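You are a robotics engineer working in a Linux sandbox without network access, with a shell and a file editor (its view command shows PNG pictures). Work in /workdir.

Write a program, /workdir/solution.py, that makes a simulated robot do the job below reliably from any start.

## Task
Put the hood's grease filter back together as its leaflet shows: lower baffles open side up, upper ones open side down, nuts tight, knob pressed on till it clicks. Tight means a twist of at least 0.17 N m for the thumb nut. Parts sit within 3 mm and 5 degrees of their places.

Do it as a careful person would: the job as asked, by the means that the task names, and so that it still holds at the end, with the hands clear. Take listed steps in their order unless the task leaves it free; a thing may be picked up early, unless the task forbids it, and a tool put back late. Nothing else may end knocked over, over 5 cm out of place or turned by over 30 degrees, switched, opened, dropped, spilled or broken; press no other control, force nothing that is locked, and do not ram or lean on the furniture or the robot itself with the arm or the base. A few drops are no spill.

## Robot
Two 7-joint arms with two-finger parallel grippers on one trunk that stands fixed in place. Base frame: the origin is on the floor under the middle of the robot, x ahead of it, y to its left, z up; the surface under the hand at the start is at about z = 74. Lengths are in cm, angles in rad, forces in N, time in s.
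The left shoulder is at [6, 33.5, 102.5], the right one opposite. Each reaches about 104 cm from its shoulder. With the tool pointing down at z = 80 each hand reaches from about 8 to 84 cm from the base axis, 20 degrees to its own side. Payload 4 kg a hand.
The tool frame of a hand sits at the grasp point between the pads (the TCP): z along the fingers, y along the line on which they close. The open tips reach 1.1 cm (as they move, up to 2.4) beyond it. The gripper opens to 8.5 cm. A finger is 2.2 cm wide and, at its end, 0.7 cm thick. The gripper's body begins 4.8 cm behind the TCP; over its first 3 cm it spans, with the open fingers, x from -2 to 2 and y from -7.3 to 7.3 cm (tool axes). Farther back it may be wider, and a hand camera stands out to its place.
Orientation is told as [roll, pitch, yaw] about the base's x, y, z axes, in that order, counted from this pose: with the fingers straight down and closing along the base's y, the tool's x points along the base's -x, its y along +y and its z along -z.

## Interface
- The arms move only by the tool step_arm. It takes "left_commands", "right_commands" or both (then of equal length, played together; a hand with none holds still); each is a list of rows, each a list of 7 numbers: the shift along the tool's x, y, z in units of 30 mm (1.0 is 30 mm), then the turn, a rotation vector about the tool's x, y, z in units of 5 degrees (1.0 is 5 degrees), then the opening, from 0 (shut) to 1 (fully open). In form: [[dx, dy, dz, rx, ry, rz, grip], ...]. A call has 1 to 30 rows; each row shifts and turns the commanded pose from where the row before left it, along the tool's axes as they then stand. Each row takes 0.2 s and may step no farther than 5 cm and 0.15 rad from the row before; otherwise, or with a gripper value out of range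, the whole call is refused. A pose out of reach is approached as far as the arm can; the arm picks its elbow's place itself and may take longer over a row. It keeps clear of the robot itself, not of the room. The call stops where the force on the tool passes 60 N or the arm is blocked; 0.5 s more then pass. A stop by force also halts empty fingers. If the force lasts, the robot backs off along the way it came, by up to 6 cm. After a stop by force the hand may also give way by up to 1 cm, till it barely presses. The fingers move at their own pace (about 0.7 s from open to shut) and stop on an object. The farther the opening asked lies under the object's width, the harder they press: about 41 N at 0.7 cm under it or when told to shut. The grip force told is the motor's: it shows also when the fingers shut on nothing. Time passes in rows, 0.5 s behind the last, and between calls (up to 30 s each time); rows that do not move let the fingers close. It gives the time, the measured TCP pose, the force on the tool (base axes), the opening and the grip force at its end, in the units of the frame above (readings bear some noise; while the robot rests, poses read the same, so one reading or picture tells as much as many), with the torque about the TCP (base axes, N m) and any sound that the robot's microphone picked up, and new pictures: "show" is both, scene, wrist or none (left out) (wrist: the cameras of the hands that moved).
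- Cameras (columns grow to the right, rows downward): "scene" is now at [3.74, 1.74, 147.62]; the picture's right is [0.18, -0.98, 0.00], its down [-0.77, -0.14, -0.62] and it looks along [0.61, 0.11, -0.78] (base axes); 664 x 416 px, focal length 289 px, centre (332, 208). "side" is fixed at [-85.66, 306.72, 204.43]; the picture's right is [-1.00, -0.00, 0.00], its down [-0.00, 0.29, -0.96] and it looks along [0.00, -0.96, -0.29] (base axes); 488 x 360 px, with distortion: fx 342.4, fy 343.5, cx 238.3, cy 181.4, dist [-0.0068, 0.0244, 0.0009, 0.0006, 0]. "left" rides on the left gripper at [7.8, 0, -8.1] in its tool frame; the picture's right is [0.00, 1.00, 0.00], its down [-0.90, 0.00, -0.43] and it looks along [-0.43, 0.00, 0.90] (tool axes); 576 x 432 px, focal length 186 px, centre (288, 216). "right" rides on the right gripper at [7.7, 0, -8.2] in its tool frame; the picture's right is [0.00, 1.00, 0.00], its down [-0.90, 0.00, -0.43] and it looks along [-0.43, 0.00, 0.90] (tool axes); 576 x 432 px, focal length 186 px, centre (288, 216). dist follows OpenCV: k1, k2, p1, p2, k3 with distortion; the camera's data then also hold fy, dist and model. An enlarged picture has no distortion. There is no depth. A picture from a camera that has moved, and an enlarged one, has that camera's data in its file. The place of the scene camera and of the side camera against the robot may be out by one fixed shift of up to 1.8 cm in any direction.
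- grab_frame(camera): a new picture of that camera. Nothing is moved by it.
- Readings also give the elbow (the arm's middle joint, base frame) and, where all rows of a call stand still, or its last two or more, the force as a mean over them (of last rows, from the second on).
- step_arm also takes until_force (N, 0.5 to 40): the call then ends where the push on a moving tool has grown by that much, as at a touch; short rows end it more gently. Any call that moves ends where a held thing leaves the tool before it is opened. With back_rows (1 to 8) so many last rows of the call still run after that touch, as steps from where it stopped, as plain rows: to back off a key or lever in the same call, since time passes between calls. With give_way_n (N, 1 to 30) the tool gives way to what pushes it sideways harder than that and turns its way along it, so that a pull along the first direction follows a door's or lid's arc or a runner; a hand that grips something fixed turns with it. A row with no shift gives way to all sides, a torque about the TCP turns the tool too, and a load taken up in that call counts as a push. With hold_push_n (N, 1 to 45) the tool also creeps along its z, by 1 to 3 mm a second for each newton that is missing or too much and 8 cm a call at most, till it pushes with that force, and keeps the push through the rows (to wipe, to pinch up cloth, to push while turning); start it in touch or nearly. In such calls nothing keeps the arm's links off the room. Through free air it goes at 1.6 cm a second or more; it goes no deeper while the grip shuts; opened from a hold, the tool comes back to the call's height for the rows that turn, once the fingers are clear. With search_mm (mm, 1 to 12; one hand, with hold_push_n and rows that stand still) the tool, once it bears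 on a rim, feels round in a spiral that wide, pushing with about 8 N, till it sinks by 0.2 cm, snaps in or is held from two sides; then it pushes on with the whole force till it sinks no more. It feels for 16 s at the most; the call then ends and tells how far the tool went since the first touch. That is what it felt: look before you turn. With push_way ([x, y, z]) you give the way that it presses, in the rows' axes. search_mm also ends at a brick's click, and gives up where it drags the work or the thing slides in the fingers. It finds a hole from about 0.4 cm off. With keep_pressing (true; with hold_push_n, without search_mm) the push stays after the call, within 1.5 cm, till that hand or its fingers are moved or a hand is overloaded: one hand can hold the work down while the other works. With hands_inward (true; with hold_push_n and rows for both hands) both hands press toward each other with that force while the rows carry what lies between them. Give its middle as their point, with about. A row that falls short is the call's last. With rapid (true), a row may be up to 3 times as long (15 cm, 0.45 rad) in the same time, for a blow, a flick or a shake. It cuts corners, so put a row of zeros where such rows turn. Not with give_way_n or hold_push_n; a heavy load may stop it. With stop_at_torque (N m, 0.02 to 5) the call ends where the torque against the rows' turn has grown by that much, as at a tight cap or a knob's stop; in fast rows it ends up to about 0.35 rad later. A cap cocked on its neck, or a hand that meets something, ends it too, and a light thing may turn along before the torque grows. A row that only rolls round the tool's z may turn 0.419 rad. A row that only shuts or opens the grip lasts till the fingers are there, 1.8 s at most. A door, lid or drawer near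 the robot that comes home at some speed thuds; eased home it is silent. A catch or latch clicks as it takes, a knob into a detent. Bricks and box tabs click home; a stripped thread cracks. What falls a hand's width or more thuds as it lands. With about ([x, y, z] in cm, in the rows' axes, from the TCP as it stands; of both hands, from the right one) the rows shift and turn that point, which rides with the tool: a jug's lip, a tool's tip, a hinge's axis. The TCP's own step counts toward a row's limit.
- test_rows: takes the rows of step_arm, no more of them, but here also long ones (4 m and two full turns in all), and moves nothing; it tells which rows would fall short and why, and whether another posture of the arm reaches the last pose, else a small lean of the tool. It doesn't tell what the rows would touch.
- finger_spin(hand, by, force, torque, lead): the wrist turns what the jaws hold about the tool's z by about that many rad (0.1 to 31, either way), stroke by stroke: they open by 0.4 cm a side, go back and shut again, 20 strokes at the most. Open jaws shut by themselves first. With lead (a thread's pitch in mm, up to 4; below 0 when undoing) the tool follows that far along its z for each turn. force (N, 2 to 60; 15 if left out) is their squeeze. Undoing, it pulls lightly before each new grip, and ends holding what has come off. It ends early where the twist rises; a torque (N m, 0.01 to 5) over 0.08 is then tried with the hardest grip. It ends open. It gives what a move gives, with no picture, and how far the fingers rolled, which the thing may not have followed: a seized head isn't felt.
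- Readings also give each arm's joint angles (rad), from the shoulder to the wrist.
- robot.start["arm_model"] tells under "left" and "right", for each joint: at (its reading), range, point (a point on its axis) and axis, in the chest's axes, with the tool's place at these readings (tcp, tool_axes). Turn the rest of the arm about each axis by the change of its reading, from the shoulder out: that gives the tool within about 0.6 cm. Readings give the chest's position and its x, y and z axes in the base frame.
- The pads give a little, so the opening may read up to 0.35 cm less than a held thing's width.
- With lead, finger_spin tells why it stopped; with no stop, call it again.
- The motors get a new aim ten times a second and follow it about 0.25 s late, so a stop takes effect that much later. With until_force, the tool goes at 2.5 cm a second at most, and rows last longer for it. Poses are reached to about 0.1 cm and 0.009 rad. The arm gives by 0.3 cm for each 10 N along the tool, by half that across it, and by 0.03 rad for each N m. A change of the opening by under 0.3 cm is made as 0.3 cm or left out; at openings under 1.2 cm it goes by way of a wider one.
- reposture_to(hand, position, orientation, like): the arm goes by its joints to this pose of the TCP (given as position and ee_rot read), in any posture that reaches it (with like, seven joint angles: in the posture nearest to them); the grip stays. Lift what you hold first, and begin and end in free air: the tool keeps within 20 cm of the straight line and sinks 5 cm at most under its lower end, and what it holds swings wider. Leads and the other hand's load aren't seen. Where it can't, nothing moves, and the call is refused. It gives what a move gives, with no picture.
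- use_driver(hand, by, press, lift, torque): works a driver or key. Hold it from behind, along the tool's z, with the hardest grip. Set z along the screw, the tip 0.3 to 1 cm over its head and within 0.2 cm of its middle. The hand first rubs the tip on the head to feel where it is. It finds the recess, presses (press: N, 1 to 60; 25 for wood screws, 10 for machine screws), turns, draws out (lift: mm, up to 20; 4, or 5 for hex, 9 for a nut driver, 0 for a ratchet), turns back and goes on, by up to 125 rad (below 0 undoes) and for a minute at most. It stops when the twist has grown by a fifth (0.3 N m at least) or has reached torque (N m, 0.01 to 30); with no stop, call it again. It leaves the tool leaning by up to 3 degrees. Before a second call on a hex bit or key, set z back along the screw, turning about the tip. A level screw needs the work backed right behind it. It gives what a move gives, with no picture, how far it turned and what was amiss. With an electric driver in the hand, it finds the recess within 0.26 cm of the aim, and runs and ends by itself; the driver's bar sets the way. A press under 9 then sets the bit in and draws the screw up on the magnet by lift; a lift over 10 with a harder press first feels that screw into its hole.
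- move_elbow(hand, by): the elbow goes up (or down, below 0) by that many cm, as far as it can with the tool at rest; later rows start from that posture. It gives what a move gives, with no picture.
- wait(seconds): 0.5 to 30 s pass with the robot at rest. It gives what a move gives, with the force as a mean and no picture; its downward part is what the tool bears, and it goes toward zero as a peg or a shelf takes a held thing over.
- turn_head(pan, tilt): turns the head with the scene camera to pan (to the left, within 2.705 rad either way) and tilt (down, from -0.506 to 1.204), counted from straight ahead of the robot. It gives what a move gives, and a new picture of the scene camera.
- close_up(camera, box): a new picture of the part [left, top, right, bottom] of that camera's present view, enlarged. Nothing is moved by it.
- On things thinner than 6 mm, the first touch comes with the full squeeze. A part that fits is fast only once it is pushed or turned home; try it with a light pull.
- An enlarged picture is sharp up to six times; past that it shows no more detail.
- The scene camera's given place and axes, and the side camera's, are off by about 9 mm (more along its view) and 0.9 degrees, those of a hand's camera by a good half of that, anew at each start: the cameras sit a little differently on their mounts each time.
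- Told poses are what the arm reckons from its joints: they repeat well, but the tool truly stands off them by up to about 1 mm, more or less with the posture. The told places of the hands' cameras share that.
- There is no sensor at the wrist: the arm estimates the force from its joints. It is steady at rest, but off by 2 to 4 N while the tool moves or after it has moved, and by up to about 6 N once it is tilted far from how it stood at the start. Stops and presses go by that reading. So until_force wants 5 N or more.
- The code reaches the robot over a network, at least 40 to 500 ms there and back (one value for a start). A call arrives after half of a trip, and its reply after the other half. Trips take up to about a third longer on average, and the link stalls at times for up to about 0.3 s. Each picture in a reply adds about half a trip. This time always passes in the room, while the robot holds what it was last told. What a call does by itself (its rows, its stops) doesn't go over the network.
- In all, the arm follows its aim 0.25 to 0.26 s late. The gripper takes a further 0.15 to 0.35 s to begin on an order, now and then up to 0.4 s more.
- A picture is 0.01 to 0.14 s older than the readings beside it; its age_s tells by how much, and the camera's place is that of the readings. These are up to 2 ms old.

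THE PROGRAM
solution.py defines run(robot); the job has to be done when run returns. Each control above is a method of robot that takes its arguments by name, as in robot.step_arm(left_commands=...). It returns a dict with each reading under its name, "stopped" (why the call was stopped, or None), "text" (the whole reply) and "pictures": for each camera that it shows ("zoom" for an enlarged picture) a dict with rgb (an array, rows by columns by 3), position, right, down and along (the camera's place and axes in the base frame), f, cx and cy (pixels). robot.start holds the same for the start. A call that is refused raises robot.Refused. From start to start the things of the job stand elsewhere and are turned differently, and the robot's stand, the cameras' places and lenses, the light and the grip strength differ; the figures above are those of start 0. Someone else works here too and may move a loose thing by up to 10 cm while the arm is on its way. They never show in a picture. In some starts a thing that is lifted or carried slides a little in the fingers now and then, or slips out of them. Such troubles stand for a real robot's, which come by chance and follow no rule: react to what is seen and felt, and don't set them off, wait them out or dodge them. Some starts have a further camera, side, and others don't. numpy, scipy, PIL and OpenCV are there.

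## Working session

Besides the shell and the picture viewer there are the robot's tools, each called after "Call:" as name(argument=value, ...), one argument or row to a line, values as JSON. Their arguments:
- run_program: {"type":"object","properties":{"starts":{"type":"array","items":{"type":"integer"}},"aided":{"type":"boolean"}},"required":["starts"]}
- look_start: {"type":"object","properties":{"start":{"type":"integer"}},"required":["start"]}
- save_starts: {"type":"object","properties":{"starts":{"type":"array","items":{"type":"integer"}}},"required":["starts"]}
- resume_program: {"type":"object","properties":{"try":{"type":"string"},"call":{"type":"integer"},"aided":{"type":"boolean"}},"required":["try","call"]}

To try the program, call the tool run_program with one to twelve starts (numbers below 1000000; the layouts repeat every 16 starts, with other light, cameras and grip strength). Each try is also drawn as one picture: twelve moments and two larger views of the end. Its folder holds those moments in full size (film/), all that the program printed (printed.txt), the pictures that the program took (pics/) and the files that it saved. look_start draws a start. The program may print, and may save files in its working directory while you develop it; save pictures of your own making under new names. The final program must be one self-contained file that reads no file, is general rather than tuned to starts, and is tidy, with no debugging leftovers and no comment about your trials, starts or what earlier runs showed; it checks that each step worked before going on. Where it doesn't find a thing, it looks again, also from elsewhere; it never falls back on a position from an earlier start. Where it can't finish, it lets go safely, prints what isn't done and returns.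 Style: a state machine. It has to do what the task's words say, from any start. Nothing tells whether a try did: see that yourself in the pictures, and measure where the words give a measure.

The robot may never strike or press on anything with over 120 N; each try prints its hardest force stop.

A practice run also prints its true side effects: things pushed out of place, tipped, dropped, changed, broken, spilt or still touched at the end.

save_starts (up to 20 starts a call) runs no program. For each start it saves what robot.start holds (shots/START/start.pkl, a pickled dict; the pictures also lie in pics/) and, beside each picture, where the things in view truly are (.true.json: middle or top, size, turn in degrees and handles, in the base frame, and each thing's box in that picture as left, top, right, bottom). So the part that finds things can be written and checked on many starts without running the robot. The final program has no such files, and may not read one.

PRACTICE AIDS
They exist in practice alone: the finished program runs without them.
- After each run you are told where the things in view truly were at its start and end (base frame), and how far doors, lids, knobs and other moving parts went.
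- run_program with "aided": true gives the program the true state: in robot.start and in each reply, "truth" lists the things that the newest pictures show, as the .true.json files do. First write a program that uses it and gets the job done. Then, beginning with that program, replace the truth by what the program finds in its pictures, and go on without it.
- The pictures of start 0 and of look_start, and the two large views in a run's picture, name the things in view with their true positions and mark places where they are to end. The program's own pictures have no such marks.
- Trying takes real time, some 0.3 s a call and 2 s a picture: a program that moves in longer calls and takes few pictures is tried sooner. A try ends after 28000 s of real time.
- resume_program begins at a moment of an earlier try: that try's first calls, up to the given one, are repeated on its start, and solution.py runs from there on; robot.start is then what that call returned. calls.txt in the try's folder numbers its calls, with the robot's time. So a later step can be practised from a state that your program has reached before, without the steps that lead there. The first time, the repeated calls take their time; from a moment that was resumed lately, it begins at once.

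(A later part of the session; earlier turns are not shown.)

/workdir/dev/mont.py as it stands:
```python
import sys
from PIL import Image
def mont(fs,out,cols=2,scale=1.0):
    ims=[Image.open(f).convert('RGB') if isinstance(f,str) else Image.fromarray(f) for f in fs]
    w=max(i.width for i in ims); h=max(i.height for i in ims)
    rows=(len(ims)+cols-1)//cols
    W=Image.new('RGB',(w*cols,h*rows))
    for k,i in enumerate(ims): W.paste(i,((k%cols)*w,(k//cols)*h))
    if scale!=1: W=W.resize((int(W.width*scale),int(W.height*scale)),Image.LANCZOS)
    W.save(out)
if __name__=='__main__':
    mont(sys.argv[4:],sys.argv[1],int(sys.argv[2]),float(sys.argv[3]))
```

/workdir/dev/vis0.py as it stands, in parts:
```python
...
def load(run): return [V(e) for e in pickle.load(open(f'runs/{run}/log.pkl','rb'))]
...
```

View /workdir/pics/a.png

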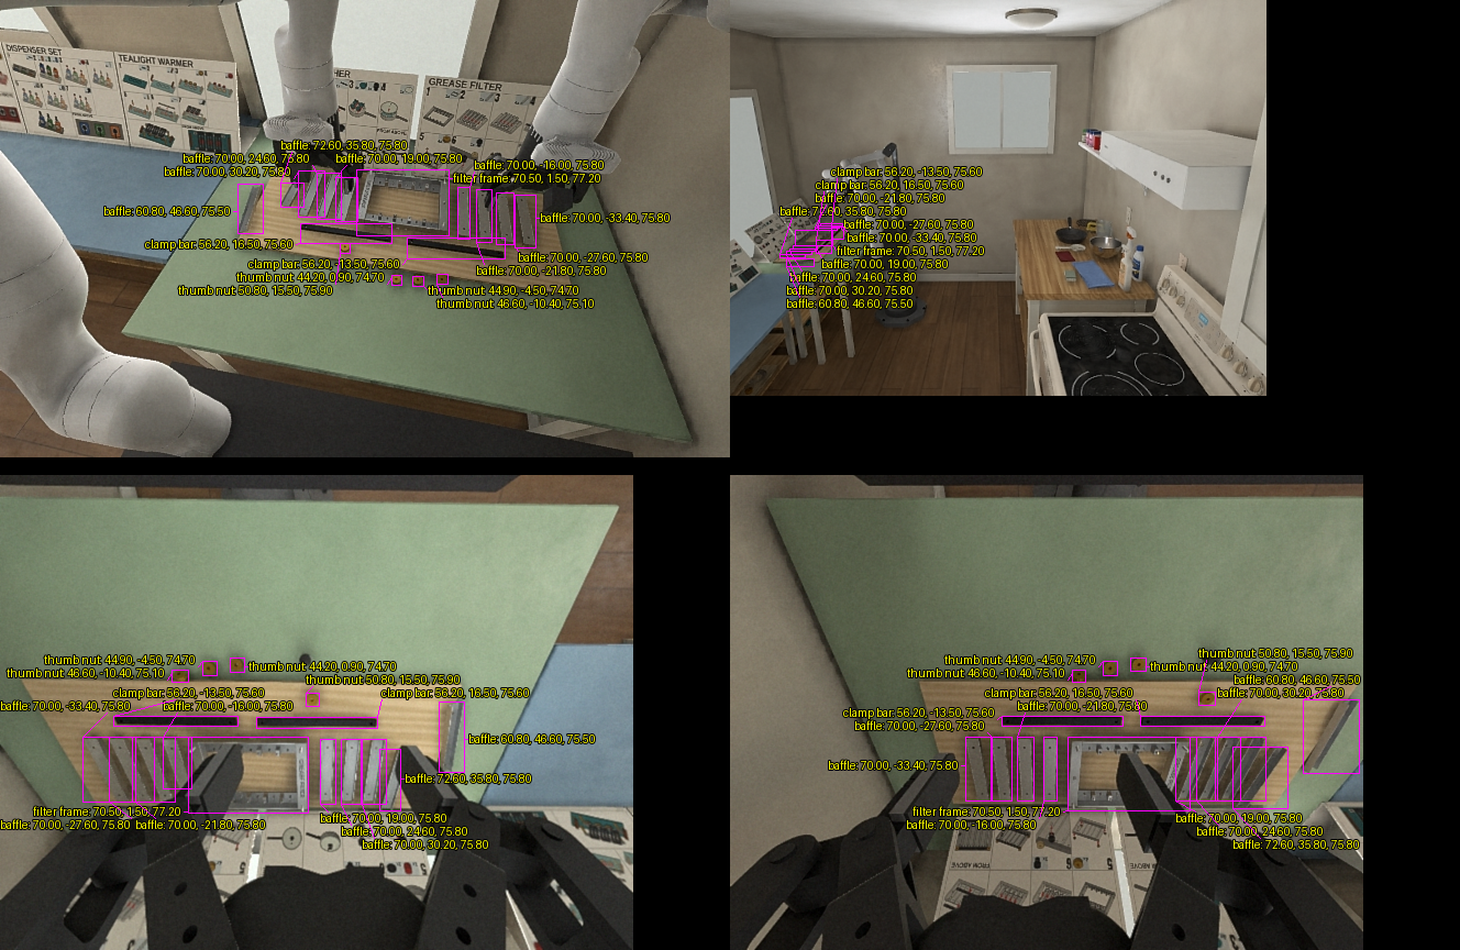

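```bash
cd /workdir && df -h . | tail -1 && python3 - <<'E'
import pickle,sys
sys.path.insert(0,'dev')
from mont import mont
import numpy as np
for r in ['005','006','007','008','009']:
    L=pickle.load(open(f'runs/{r}_start3/log.pkl','rb'))
    for i,e in enumerate(L):
        h=e['hand']; print(r,i,h,e['box'],e['last'][h+'_position'],e['last'][h+'_ee_rot'],e['last'][h+'_gripper_width'],round(e['pic']['f']))
L=pickle.load(open(f'runs/007_start3/log.pkl','rb'))
mont([e['pic']['rgb'] for e in L[:9]],'pics/a.png',3,0.9)
E
grep -h -A6 -i "test" runs/*/printed.txt | head -40
```

```text
/dev/vda        252G  1.6G   80G   2% /
005 0 left None [66.03, 5.07, 92.06] [-0.004, -0.002, 3.142] 8.53 186
005 1 left [np.float64(167.87375802155242), np.float64(44.3477247589216), np.float64(467.8737580215524), np.float64(269.3477247589216)] [66.03, 5.07, 92.06] [-0.004, -0.002, 3.142] 8.53 356
005 2 left None [65.94, 4.93, 91.84] [0.003, 0.0, -2.082] 8.53 186
005 3 left [np.float64(180.6782315637521), np.float64(86.18163726906448), np.float64(480.6782315637521), np.float64(311.1816372690645)] [65.94, 4.93, 91.84] [0.003, 0.0, -2.082] 8.53 356
005 4 left None [66.02, 5.01, 92.15] [0.002, -0.002, -1.082] 8.53 186
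005 5 left [np.float64(154.050645616594), np.float64(114.42145771035683), np.float64(454.050645616594), np.float64(339.42145771035683)] [66.02, 5.01, 92.15] [0.002, -0.002, -1.082] 8.53 356
005 6 left None [65.98, 5.02, 91.96] [0.26, 0.145, -2.068] 8.53 186
005 7 left [np.float64(150.1027427028879), np.float64(99.80746688910264), np.float64(450.1027427028879), np.float64(324.80746688910267)] [65.98, 5.02, 91.96] [0.26, 0.145, -2.068] 8.53 356
005 8 left None [70.06, 1.56, 92.0] [-0.003, 0.401, 3.142] 8.53 186
005 9 left [np.float64(138.49685001463723), np.float64(120.3794148579332), np.float64(438.49685001463723), np.float64(345.37941485793317)] [70.06, 1.56, 92.0] [-0.003, 0.401, 3.142] 8.53 356
005 10 left None [66.0, 5.02, 91.91] [0.004, 0.005, 2.102] 8.53 186
005 11 left [np.float64(119.66612032774685), np.float64(38.299861651685404), np.float64(419.66612032774685), np.float64(263.29986165168543)] [66.0, 5.02, 91.91] [0.004, 0.005, 2.102] 8.53 356
005 12 left None [66.04, 4.93, 92.04] [-0.001, -0.002, 1.093] 8.53 186
005 13 left [np.float64(94.67941223329623), np.float64(72.51608683885783), np.float64(394.67941223329626), np.float64(297.51608683885786)] [66.04, 4.93, 92.04] [-0.001, -0.002, 1.093] 8.53 356
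005 14 left None [64.01, 5.07, 88.02] [-0.01, -0.1, 0.101] 8.53 186
005 15 left [np.float64(106.05455056222894), np.float64(126.75041294806178), np.float64(406.05455056222894), np.float64(351.7504129480618)] [64.01, 5.07, 88.02] [-0.01, -0.1, 0.101] 8.53 356
005 16 left None [69.94, 8.02, 80.96] [0.002, 0.298, 3.14] 8.53 186
005 17 left [np.float64(215.57205227877222), np.float64(96.80439061670032), np.float64(359.5720522787722), np.float64(204.80439061670032)] [69.94, 8.02, 80.96] [0.002, 0.298, 3.14] 8.53 742
005 18 left [216, 300, 360, 408] [69.94, 8.02, 80.96] [0.002, 0.298, 3.14] 8.53 742
005 19 left None [69.97, 11.94, 81.02] [-0.002, 0.302, 3.14] 8.53 186
005 20 left [np.float64(201.4987123367768), np.float64(62.315207932392994), np.float64(345.4987123367768), np.float64(170.31520793239298)] [69.97, 11.94, 81.02] [-0.002, 0.302, 3.14] 8.53 742
005 21 left None [70.07, 20.91, 81.03] [0.007, 0.302, -3.14] 8.53 186
005 22 left [np.float64(205.2932878060035), np.float64(102.81418611631986), np.float64(349.2932878060035), np.float64(210.81418611631986)] [70.07, 20.91, 81.03] [0.007, 0.302, -3.14] 8.53 742
006 0 left None [39.92, 5.07, 80.01] [-0.132, -0.587, 0.241] 8.53 186
006 1 left [np.float64(180.80244783488308), np.float64(172.4290334399411), np.float64(276.8024478348831), np.float64(244.4290334399411)] [39.92, 5.07, 80.01] [-0.132, -0.587, 0.241] 8.53 1113
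006 2 left [np.float64(317.9477447992514), np.float64(195.49886327955733), np.float64(413.9477447992514), np.float64(267.4988632795573)] [39.92, 5.07, 80.01] [-0.132, -0.587, 0.241] 8.53 1113
006 3 left [np.float64(256.9855304124349), np.float64(229.135730335983), np.float64(352.9855304124349), np.float64(301.135730335983)] [39.92, 5.07, 80.01] [-0.132, -0.587, 0.241] 8.53 1113
006 4 left None [40.04, 9.96, 78.96] [-0.059, -0.497, 0.11] 8.53 186
006 5 left [np.float64(260.19963922799127), np.float64(199.3106109626973), np.float64(356.19963922799127), np.float64(271.3106109626973)] [40.04, 9.96, 78.96] [-0.059, -0.497, 0.11] 8.53 1113
006 6 left [np.float64(220.9954599637315), np.float64(243.21273540421657), np.float64(316.9954599637315), np.float64(315.2127354042166)] [40.04, 9.96, 78.96] [-0.059, -0.497, 0.11] 8.53 1113
006 7 left None [50.95, 8.45, 79.07] [-0.002, 0.0, 3.137] 8.53 186
006 8 left [np.float64(239.24371484868294), np.float64(210.63927380447967), np.float64(335.24371484868294), np.float64(282.63927380447967)] [50.95, 8.45, 79.07] [-0.002, 0.0, 3.137] 8.53 1113
006 9 left [np.float64(209.41848039415254), np.float64(279.2584062370614), np.float64(305.41848039415254), np.float64(351.2584062370614)] [50.95, 8.45, 79.07] [-0.002, 0.0, 3.137] 8.53 1113
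006 10 left [np.float64(298.3965806538959), np.float64(135.92358667487343), np.float64(394.3965806538959), np.float64(207.92358667487343)] [50.95, 8.45, 79.07] [-0.002, 0.0, 3.137] 8.53 1113
006 11 left None [41.95, 11.52, 79.41] [0.0, 0.0, 3.136] 8.53 186
006 12 left [np.float64(240.28535545974609), np.float64(198.4359919164684), np.float64(336.2853554597461), np.float64(270.4359919164684)] [41.95, 11.52, 79.41] [0.0, 0.0, 3.136] 8.53 1113
006 13 left None [66.1, -6.92, 83.09] [0.002, 0.501, -3.135] 8.53 186
006 14 left [np.float64(277.84458276923624), np.float64(171.94711542004492), np.float64(373.84458276923624), np.float64(243.94711542004492)] [66.1, -6.92, 83.09] [0.002, 0.501, -3.135] 8.53 1113
006 15 left [np.float64(277.4358935800081), np.float64(71.2193580420027), np.float64(373.4358935800081), np.float64(143.21935804200268)] [66.1, -6.92, 83.09] [0.002, 0.501, -3.135] 8.53 1113
006 16 left [np.float64(278.27939512957056), np.float64(279.11333143727677), np.float64(374.27939512957056), np.float64(351.11333143727677)] [66.1, -6.92, 83.09] [0.002, 0.501, -3.135] 8.53 1113
006 17 left [np.float64(0.0), np.float64(58.10645652370329), np.float64(400.0), np.float64(358.1064565237033)] [66.1, -6.92, 83.09] [0.002, 0.501, -3.135] 8.53 267
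006 18 left None [64.01, 19.89, 80.94] [0.004, 0.002, -3.14] 8.53 186
006 19 left [np.float64(265.18761058830586), np.float64(37.01032928469641), np.float64(565.1876105883059), np.float64(262.0103292846964)] [64.01, 19.89, 80.94] [0.004, 0.002, -3.14] 8.53 356
006 20 left [np.float64(205.00913933353416), np.float64(0.0), np.float64(301.00913933353416), np.float64(72.0)] [64.01, 19.89, 80.94] [0.004, 0.002, -3.14] 8.53 1113
006 21 left [np.float64(218.01122498547903), np.float64(203.92294800733322), np.float64(314.01122498547903), np.float64(275.9229480073332)] [64.01, 19.89, 80.94] [0.004, 0.002, -3.14] 8.53 1113
006 22 left [np.float64(326.2906408106684), np.float64(236.9175041608388), np.float64(422.2906408106684), np.float64(308.9175041608388)] [64.01, 19.89, 80.94] [0.004, 0.002, -3.14] 8.53 1113
006 23 left [np.float64(157.2828515300123), np.float64(263.95627634861916), np.float64(253.2828515300123), np.float64(335.95627634861916)] [64.01, 19.89, 80.94] [0.004, 0.002, -3.14] 8.53 1113
006 24 left None [58.0, 22.05, 78.99] [-0.003, -0.002, 3.135] 8.53 186
006 25 left [np.float64(219.45109974855666), np.float64(122.67858422229605), np.float64(363.45109974855666), np.float64(230.67858422229605)] [58.0, 22.05, 78.99] [-0.003, -0.002, 3.135] 8.53 742
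006 26 left [np.float64(161.23471354741116), np.float64(229.00375017191652), np.float64(257.23471354741116), np.float64(301.0037501719165)] [58.0, 22.05, 78.99] [-0.003, -0.002, 3.135] 8.53 1113
007 0 left None [56.23, 17.24, 86.28] [0.004, 0.297, 1.571] 3.44 186
007 1 left None [56.18, 17.23, 77.92] [0.002, 0.297, 1.567] 1.81 186
007 2 left None [61.65, 2.19, 82.27] [0.002, 0.296, 1.567] 0.88 186
007 3 left None [61.67, 2.2, 80.02] [0.0, 0.296, 1.567] 0.84 186
007 4 left None [61.61, 2.2, 86.23] [0.0, 0.295, 1.567] 2.65 186
007 5 left [216, 200, 360, 308] [50.77, 8.54, 77.96] [0.0, 0.002, -3.142] 2.48 742
007 6 left [216, 200, 360, 308] [61.62, 13.13, 82.35] [-0.002, 0.002, -3.142] 2.48 742
007 7 left [216, 200, 360, 308] [61.63, 13.1, 81.97] [0.0, 0.002, -3.142] 2.48 742
007 8 left None [61.61, 13.3, 81.63] [0.004, -0.002, 2.613] 0.0 186
007 9 left None [61.61, 13.3, 81.63] [0.004, -0.002, 2.613] 0.0 186
007 10 left None [61.61, 13.3, 81.63] [0.004, -0.002, 2.613] 0.0 186
007 11 left None [54.94, 25.08, 92.45] [0.0, 0.005, 3.14] 0.0 186
007 12 right [216, 200, 360, 308] [41.48, 12.05, 77.49] [-0.004, -0.002, -1.569] 2.29 742
007 13 right [216, 200, 360, 308] [70.49, -10.11, 82.59] [0.004, 0.003, -3.136] 2.29 742
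007 14 right [216, 200, 360, 308] [70.45, -10.18, 81.92] [0.005, -0.002, -3.137] 2.29 742
007 15 right [216, 200, 360, 308] [71.03, -10.15, 81.56] [0.002, 0.017, -3.138] 2.25 742
007 16 right [216, 160, 360, 268] [70.35, -9.98, 86.32] [0.007, 0.0, -3.138] 3.53 742
008 0 left None [56.23, 17.17, 77.83] [0.0, 0.297, 1.569] 1.81 186
008 1 left None [61.58, 2.25, 82.29] [-0.002, 0.302, 1.569] 1.81 186
008 2 left None [61.57, 2.27, 80.07] [0.0, 0.298, 1.569] 1.81 186
008 3 left None [61.54, 2.22, 86.3] [-0.002, 0.298, 1.569] 2.65 186
008 4 left [216, 200, 360, 308] [50.71, 8.55, 77.93] [0.0, 0.0, 3.142] 2.48 742
008 5 left [216, 200, 360, 308] [61.55, 13.13, 82.39] [-0.004, -0.003, -0.948] 2.48 742
008 6 left [216, 200, 360, 308] [61.59, 13.08, 81.69] [-0.002, -0.003, -0.948] 2.48 742
008 7 left [216, 200, 360, 308] [61.6, 13.13, 81.57] [0.0, -0.007, 0.452] 2.48 742
008 8 left [216, 200, 360, 308] [61.47, 13.1, 81.59] [0.0, -0.003, 0.454] 2.48 742
009 0 left [216, 200, 360, 308] [61.51, 13.26, 81.45] [0.007, -0.007, -0.41] 3.8 742
009 1 left [216, 200, 360, 308] [61.39, 13.25, 81.36] [-0.005, -0.004, -0.415] 3.8 742
009 2 left [216, 200, 360, 308] [61.53, 13.26, 81.3] [0.003, 0.003, 2.604] 3.76 742
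009 3 left [216, 160, 360, 268] [61.52, 13.23, 87.32] [0.003, 0.005, 2.604] 3.76 742
009 4 right [216, 200, 360, 308] [41.59, 12.18, 77.61] [0.0, 0.002, -1.572] 2.29 742
009 5 right [216, 200, 360, 308] [70.38, -10.03, 82.3] [-0.002, 0.002, -1.572] 2.29 742
009 6 right [216, 200, 360, 308] [70.37, -9.98, 81.16] [-0.002, 0.002, -1.572] 2.29 742
009 7 right [216, 200, 360, 308] [70.25, -10.03, 81.04] [-0.001, -0.003, -1.557] 2.25 742
009 8 right [216, 200, 360, 308] [70.37, -9.67, 79.79] [0.007, 0.004, -1.574] 2.25 742
009 9 right [216, 160, 360, 268] [70.35, -10.09, 84.16] [-0.002, 0.002, -1.574] 3.53 742
```

View /workdir/pics/a.png

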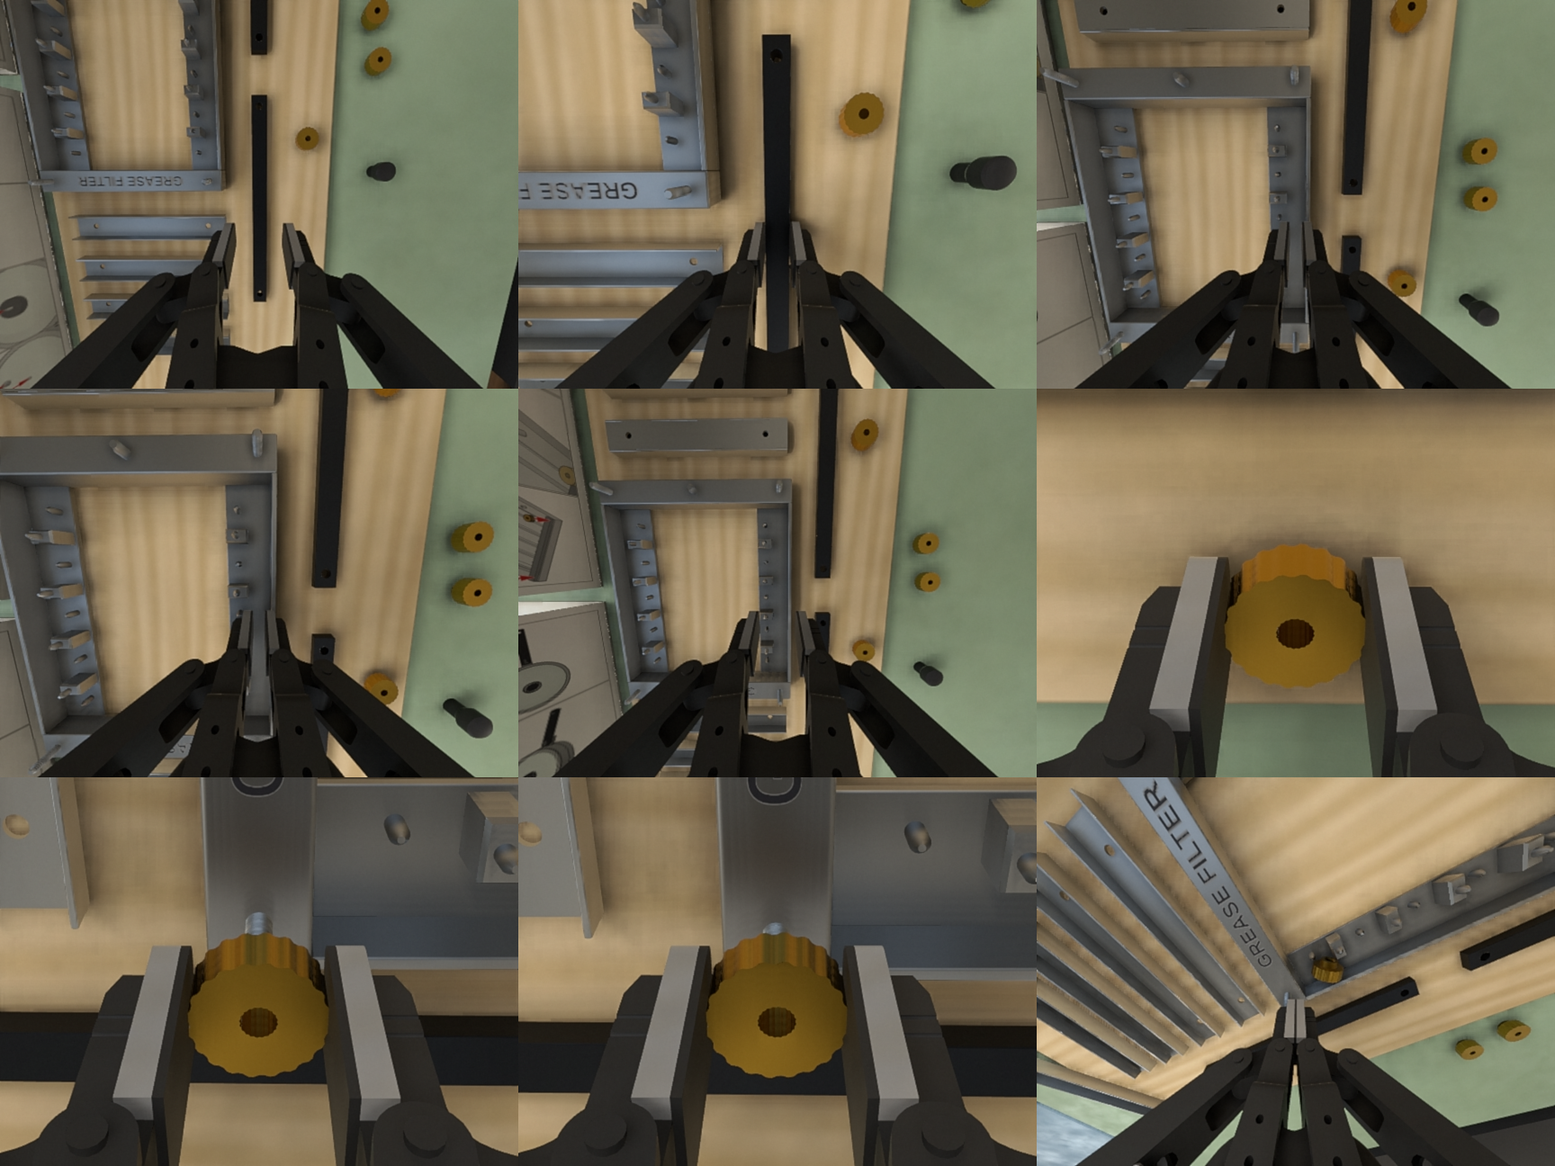

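```bash
cd /workdir && python3 - <<'E'
import pickle,sys
sys.path.insert(0,'dev')
from mont import mont
L=pickle.load(open(f'runs/006_start3/log.pkl','rb'))
M=pickle.load(open(f'runs/009_start3/log.pkl','rb'))
mont([L[i]['pic']['rgb'] for i in (1,3,5,12,14,15,20,21,22)]+[M[i]['pic']['rgb'] for i in (4,5,9)],'pics/a.png',4,0.68)
E
diff runs/007_start3/solution.py runs/008_start3/solution.py; head -30 runs/007_start3/printed.txt
```

```text
44,47c44,46
<     b.snap(L)
<     b.tip(L,[56.2,16.5,75.65],step=1.5,until_force=8)
<     b.grip(L,0.8); b.snap(L)
<     b.tip(L,[56.2,16.5,81]); b.tip(L,[61.6,1.5,81]); b.tip(L,[61.6,1.5,80]); b.snap(L)
---
>     b.tip(L,[56.2,16.5,75.55],step=1.5,until_force=8)
>     b.grip(L,0.0); b.snap(L)
>     b.tip(L,[56.2,16.5,81],step=1); b.tip(L,[61.6,1.5,81],step=2); b.tip(L,[61.6,1.5,80]); b.snap(L)
53c52
<     b.tip(L,[50.76,8.53,81]); b.tip(L,[61.6,13.1,81]); b.tip(L,[61.6,13.1,80]); b.snap(L,[216,200,360,308])
---
>     b.tip(L,[50.76,8.53,81]); b.tip(L,[61.6,13.1,81],ori(2.2)); b.tip(L,[61.6,13.1,80]); b.snap(L,[216,200,360,308])
55,57c54,57
<     for i in range(3):
<         b.last=robot.finger_spin(hand=L,by=31,force=15,torque=0.22,lead=1.0); b.show(L,'spin'); print(b.last.keys()); b.sync(L); b.g[L]=b.last['left_gripper_width']/8.53
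<         b.snap(L)
---
>     print(b.last['left_joint angles'])
>     for i in range(7):
>         b.last=robot.step_arm(left_commands=[[0,0,0,0,0,1.6,b.g[L]]]*5,hold_push_n=5); b.show(L,'roll'); b.sync(L)
>     b.snap(L,[216,200,360,308])
59,66c59,60
<     b.go(L,p+[0,0,6]); b.tip(L,[55,25,90],ori(0)); b.snap(L)
<     b.tip(Rr,[41.56,12.2,83],ori(pi/2),w=4)
<     b.tip(Rr,[41.56,12.2,75.2],step=1.5,until_force=8)
<     b.grip(Rr,1.2); b.snap(Rr,[216,200,360,308])
<     b.tip(Rr,[41.56,12.2,83]); b.tip(Rr,[70.5,-10.1,83],ori(0)); b.tip(Rr,[70.5,-10.1,80]); b.snap(Rr,[216,200,360,308])
<     b.tip(Rr,[70.5,-10.1,78.2],step=0.15,until_force=8); b.snap(Rr,[216,200,360,308])
<     b.tip(Rr,[70.5,-10.1,77.8],step=0.1,until_force=30); b.snap(Rr,[216,200,360,308])
<     b.grip(Rr,3.5); b.tip(Rr,[70.5,-10.1,84]); b.snap(Rr,[216,160,360,268])
---
>     b.go(L,p+[0,0,0.5],step=0.1,until_force=5)
>     b.snap(L,[216,200,360,308])
go right at [ 44.98 -28.   100.04] err [-0.02  0.    0.04] [-0.004  0.004 -0.   ] F [2.0, 1.0, 1.4] T [-0.08, 0.23, -0.19] w 8.53 0.0 t 8.2 None
go left at [56.23 17.24 86.28] err [ 0.03  0.03 -0.01] [ 0.003  0.004 -0.001] F [0.1, -0.6, -0.6] T [0.14, 0.06, 0.1] w 3.44 0.1 t 11.6 None
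go left at [56.19 17.23 77.9 ] err [-0.01  0.02 -0.04] [ 0.003  0.002 -0.004] F [0.7, 0.7, -0.5] T [-0.25, 0.23, -0.05] w 3.44 0.1 t 15.8 None
go left at [56.18 17.23 77.92] err [-0.02  0.02 -0.02] [ 0.003  0.002 -0.004] F [0.8, 0.5, 0.2] T [-0.08, 0.24, -0.06] w 1.81 19.4 t 17.2 None
go left at [56.17 17.19 83.35] err [-0.03 -0.02  0.06] [ 0.003  0.002 -0.004] F [0.2, 0.3, -1.3] T [0.01, 0.07, 0.13] w 0.88 0.0 t 18.6 stopped in row 2 (left hand): the held thing left the tool; the commanded pose is now the measured one
      | stopped in row 2 (left hand): the held thing left the tool; the commanded pose is now the measured one
go left at [61.64  2.19 83.25] err [ 0.03 -0.01 -0.04] [ 0.006  0.002 -0.001] F [0.7, 0.6, -0.3] T [-0.02, 0.08, -0.08] w 0.88 0.1 t 20.1 None
go left at [61.65  2.19 82.27] err [ 0.04 -0.01 -0.02] [ 0.001 -0.     0.   ] F [0.2, 0.2, 0.7] T [0.05, 0.08, -0.08] w 0.88 0.0 t 20.9 None
go left at [61.67  2.2  80.02] err [ 0.06 -0.    0.03] [ 0.001 -0.002  0.001] F [1.2, 0.0, -0.1] T [-0.01, -0.11, -0.01] w 0.84 0.1 t 23.3 None
go left at [61.62  2.17 80.01] err [ 0.01 -0.03  0.02] [ 0.001 -0.     0.   ] F [0.1, -0.2, 0.2] T [-0.04, 0.0, -0.02] w 2.65 0.2 t 24.8 None
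go left at [61.61  2.2  86.23] err [ 0.   -0.   -0.06] [ 0.002 -0.002  0.001] F [0.0, -0.6, -0.1] T [0.11, 0.01, 0.03] w 2.65 0.0 t 25.8 None
go left at [50.76  8.55 84.41] err [0.   0.02 0.01] [-0.    -0.002 -0.   ] F [0.1, -0.9, 0.4] T [-0.04, -0.03, 0.31] w 4.03 0.3 t 29.4 None
go left at [50.77  8.54 77.97] err [0.01 0.01 0.02] [-0.    -0.002 -0.   ] F [-0.3, -1.6, 0.3] T [0.16, 0.05, 0.27] w 4.03 0.1 t 32.6 None
go left at [50.77  8.54 77.96] err [0.01 0.01 0.01] [-0.    -0.002 -0.   ] F [-0.2, -1.6, 0.2] T [0.18, 0.03, 0.28] w 2.48 21.8 t 34.1 None
go left at [50.74  8.5  83.4 ] err [-0.02 -0.03  0.  ] [ 0.002 -0.    -0.   ] F [-0.1, -0.3, -1.1] T [0.22, -0.14, 0.14] w 2.48 22.0 t 35.3 None
go left at [61.61 13.08 83.42] err [ 0.01 -0.02  0.02] [ 0.002 -0.002 -0.   ] F [-1.0, -0.1, -0.5] T [-0.08, -0.04, 0.08] w 2.48 22.2 t 36.7 None
go left at [61.62 13.13 82.35] err [ 0.02  0.03 -0.05] [ 0.002 -0.002 -0.   ] F [-0.7, -0.9, 0.0] T [-0.03, 0.17, 0.09] w 2.48 22.0 t 37.5 None
go left at [61.63 13.1  81.97] err [0.03 0.   0.77] [-0.    -0.002 -0.   ] F [-0.9, -0.5, 0.1] T [-0.05, 0.02, 0.04] w 2.48 22.0 t 39.9 stopped in row 8 (left hand): the force on the tool changed by as much as was asked; the commanded pose now lies on the row's line, as far along as the tool got
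      | stopped in row 8 (left hand): the force on the tool changed by as much as was asked; the commanded pose now lies on the row's line, as far along as the tool got
spin left at [61.61 13.3  81.63] err [-0.02  0.2  -0.34] [-0.003  0.005 -0.528] F [-0.2, -0.1, -0.2] T [-0.05, -0.24, 0.09] w 0.0 19.0 t 63.5 the grip shut on nothing
      | fingers rolled: 3.665
      | strokes: 2
      | stopped: the grip shut on nothing
dict_keys(['stopped', 'text', 'clock', 'left_position', 'left_ee_rot', 'left_contact_force', 'left_mean force', 'left_wrist_torque', 'left_gripper_width', 'left_grip_force', 'left_joint angles', 'left_elbow', 'right_position', 'right_ee_rot', 'right_contact_force', 'right_mean force', 'right_wrist_torque', 'right_gripper_width', 'right_grip_force', 'right_joint angles', 'right_elbow', 'chest position', 'chest axes', 'head pan, tilt', 'fingers rolled', 'strokes', 'pictures'])
spin left at [61.61 13.3  81.63] err [0. 0. 0.] [0. 0. 0.] F [-0.1, -0.2, -0.2] T [-0.1, -0.26, 0.07] w 0.0 18.9 t 65.8 the jaws are shut, and hold nothing
      | fingers rolled: 0.0
      | strokes: 0
      | stopped: the jaws are shut, and hold nothing
dict_keys(['stopped', 'text', 'clock', 'left_position', 'left_ee_rot', 'left_contact_force', 'left_mean force', 'left_wrist_torque', 'left_gripper_width', 'left_grip_force', 'left_joint angles', 'left_elbow', 'right_position', 'right_ee_rot', 'right_contact_force', 'right_mean force', 'right_wrist_torque', 'right_gripper_width', 'right_grip_force', 'right_joint angles', 'right_elbow', 'chest position', 'chest axes', 'head pan, tilt', 'fingers rolled', 'strokes', 'pictures'])
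spin left at [61.61 13.3  81.63] err [0. 0. 0.] [0. 0. 0.] F [-0.2, -0.2, -0.3] T [-0.04, -0.27, 0.07] w 0.0 18.5 t 68.2 the jaws are shut, and hold nothing
```

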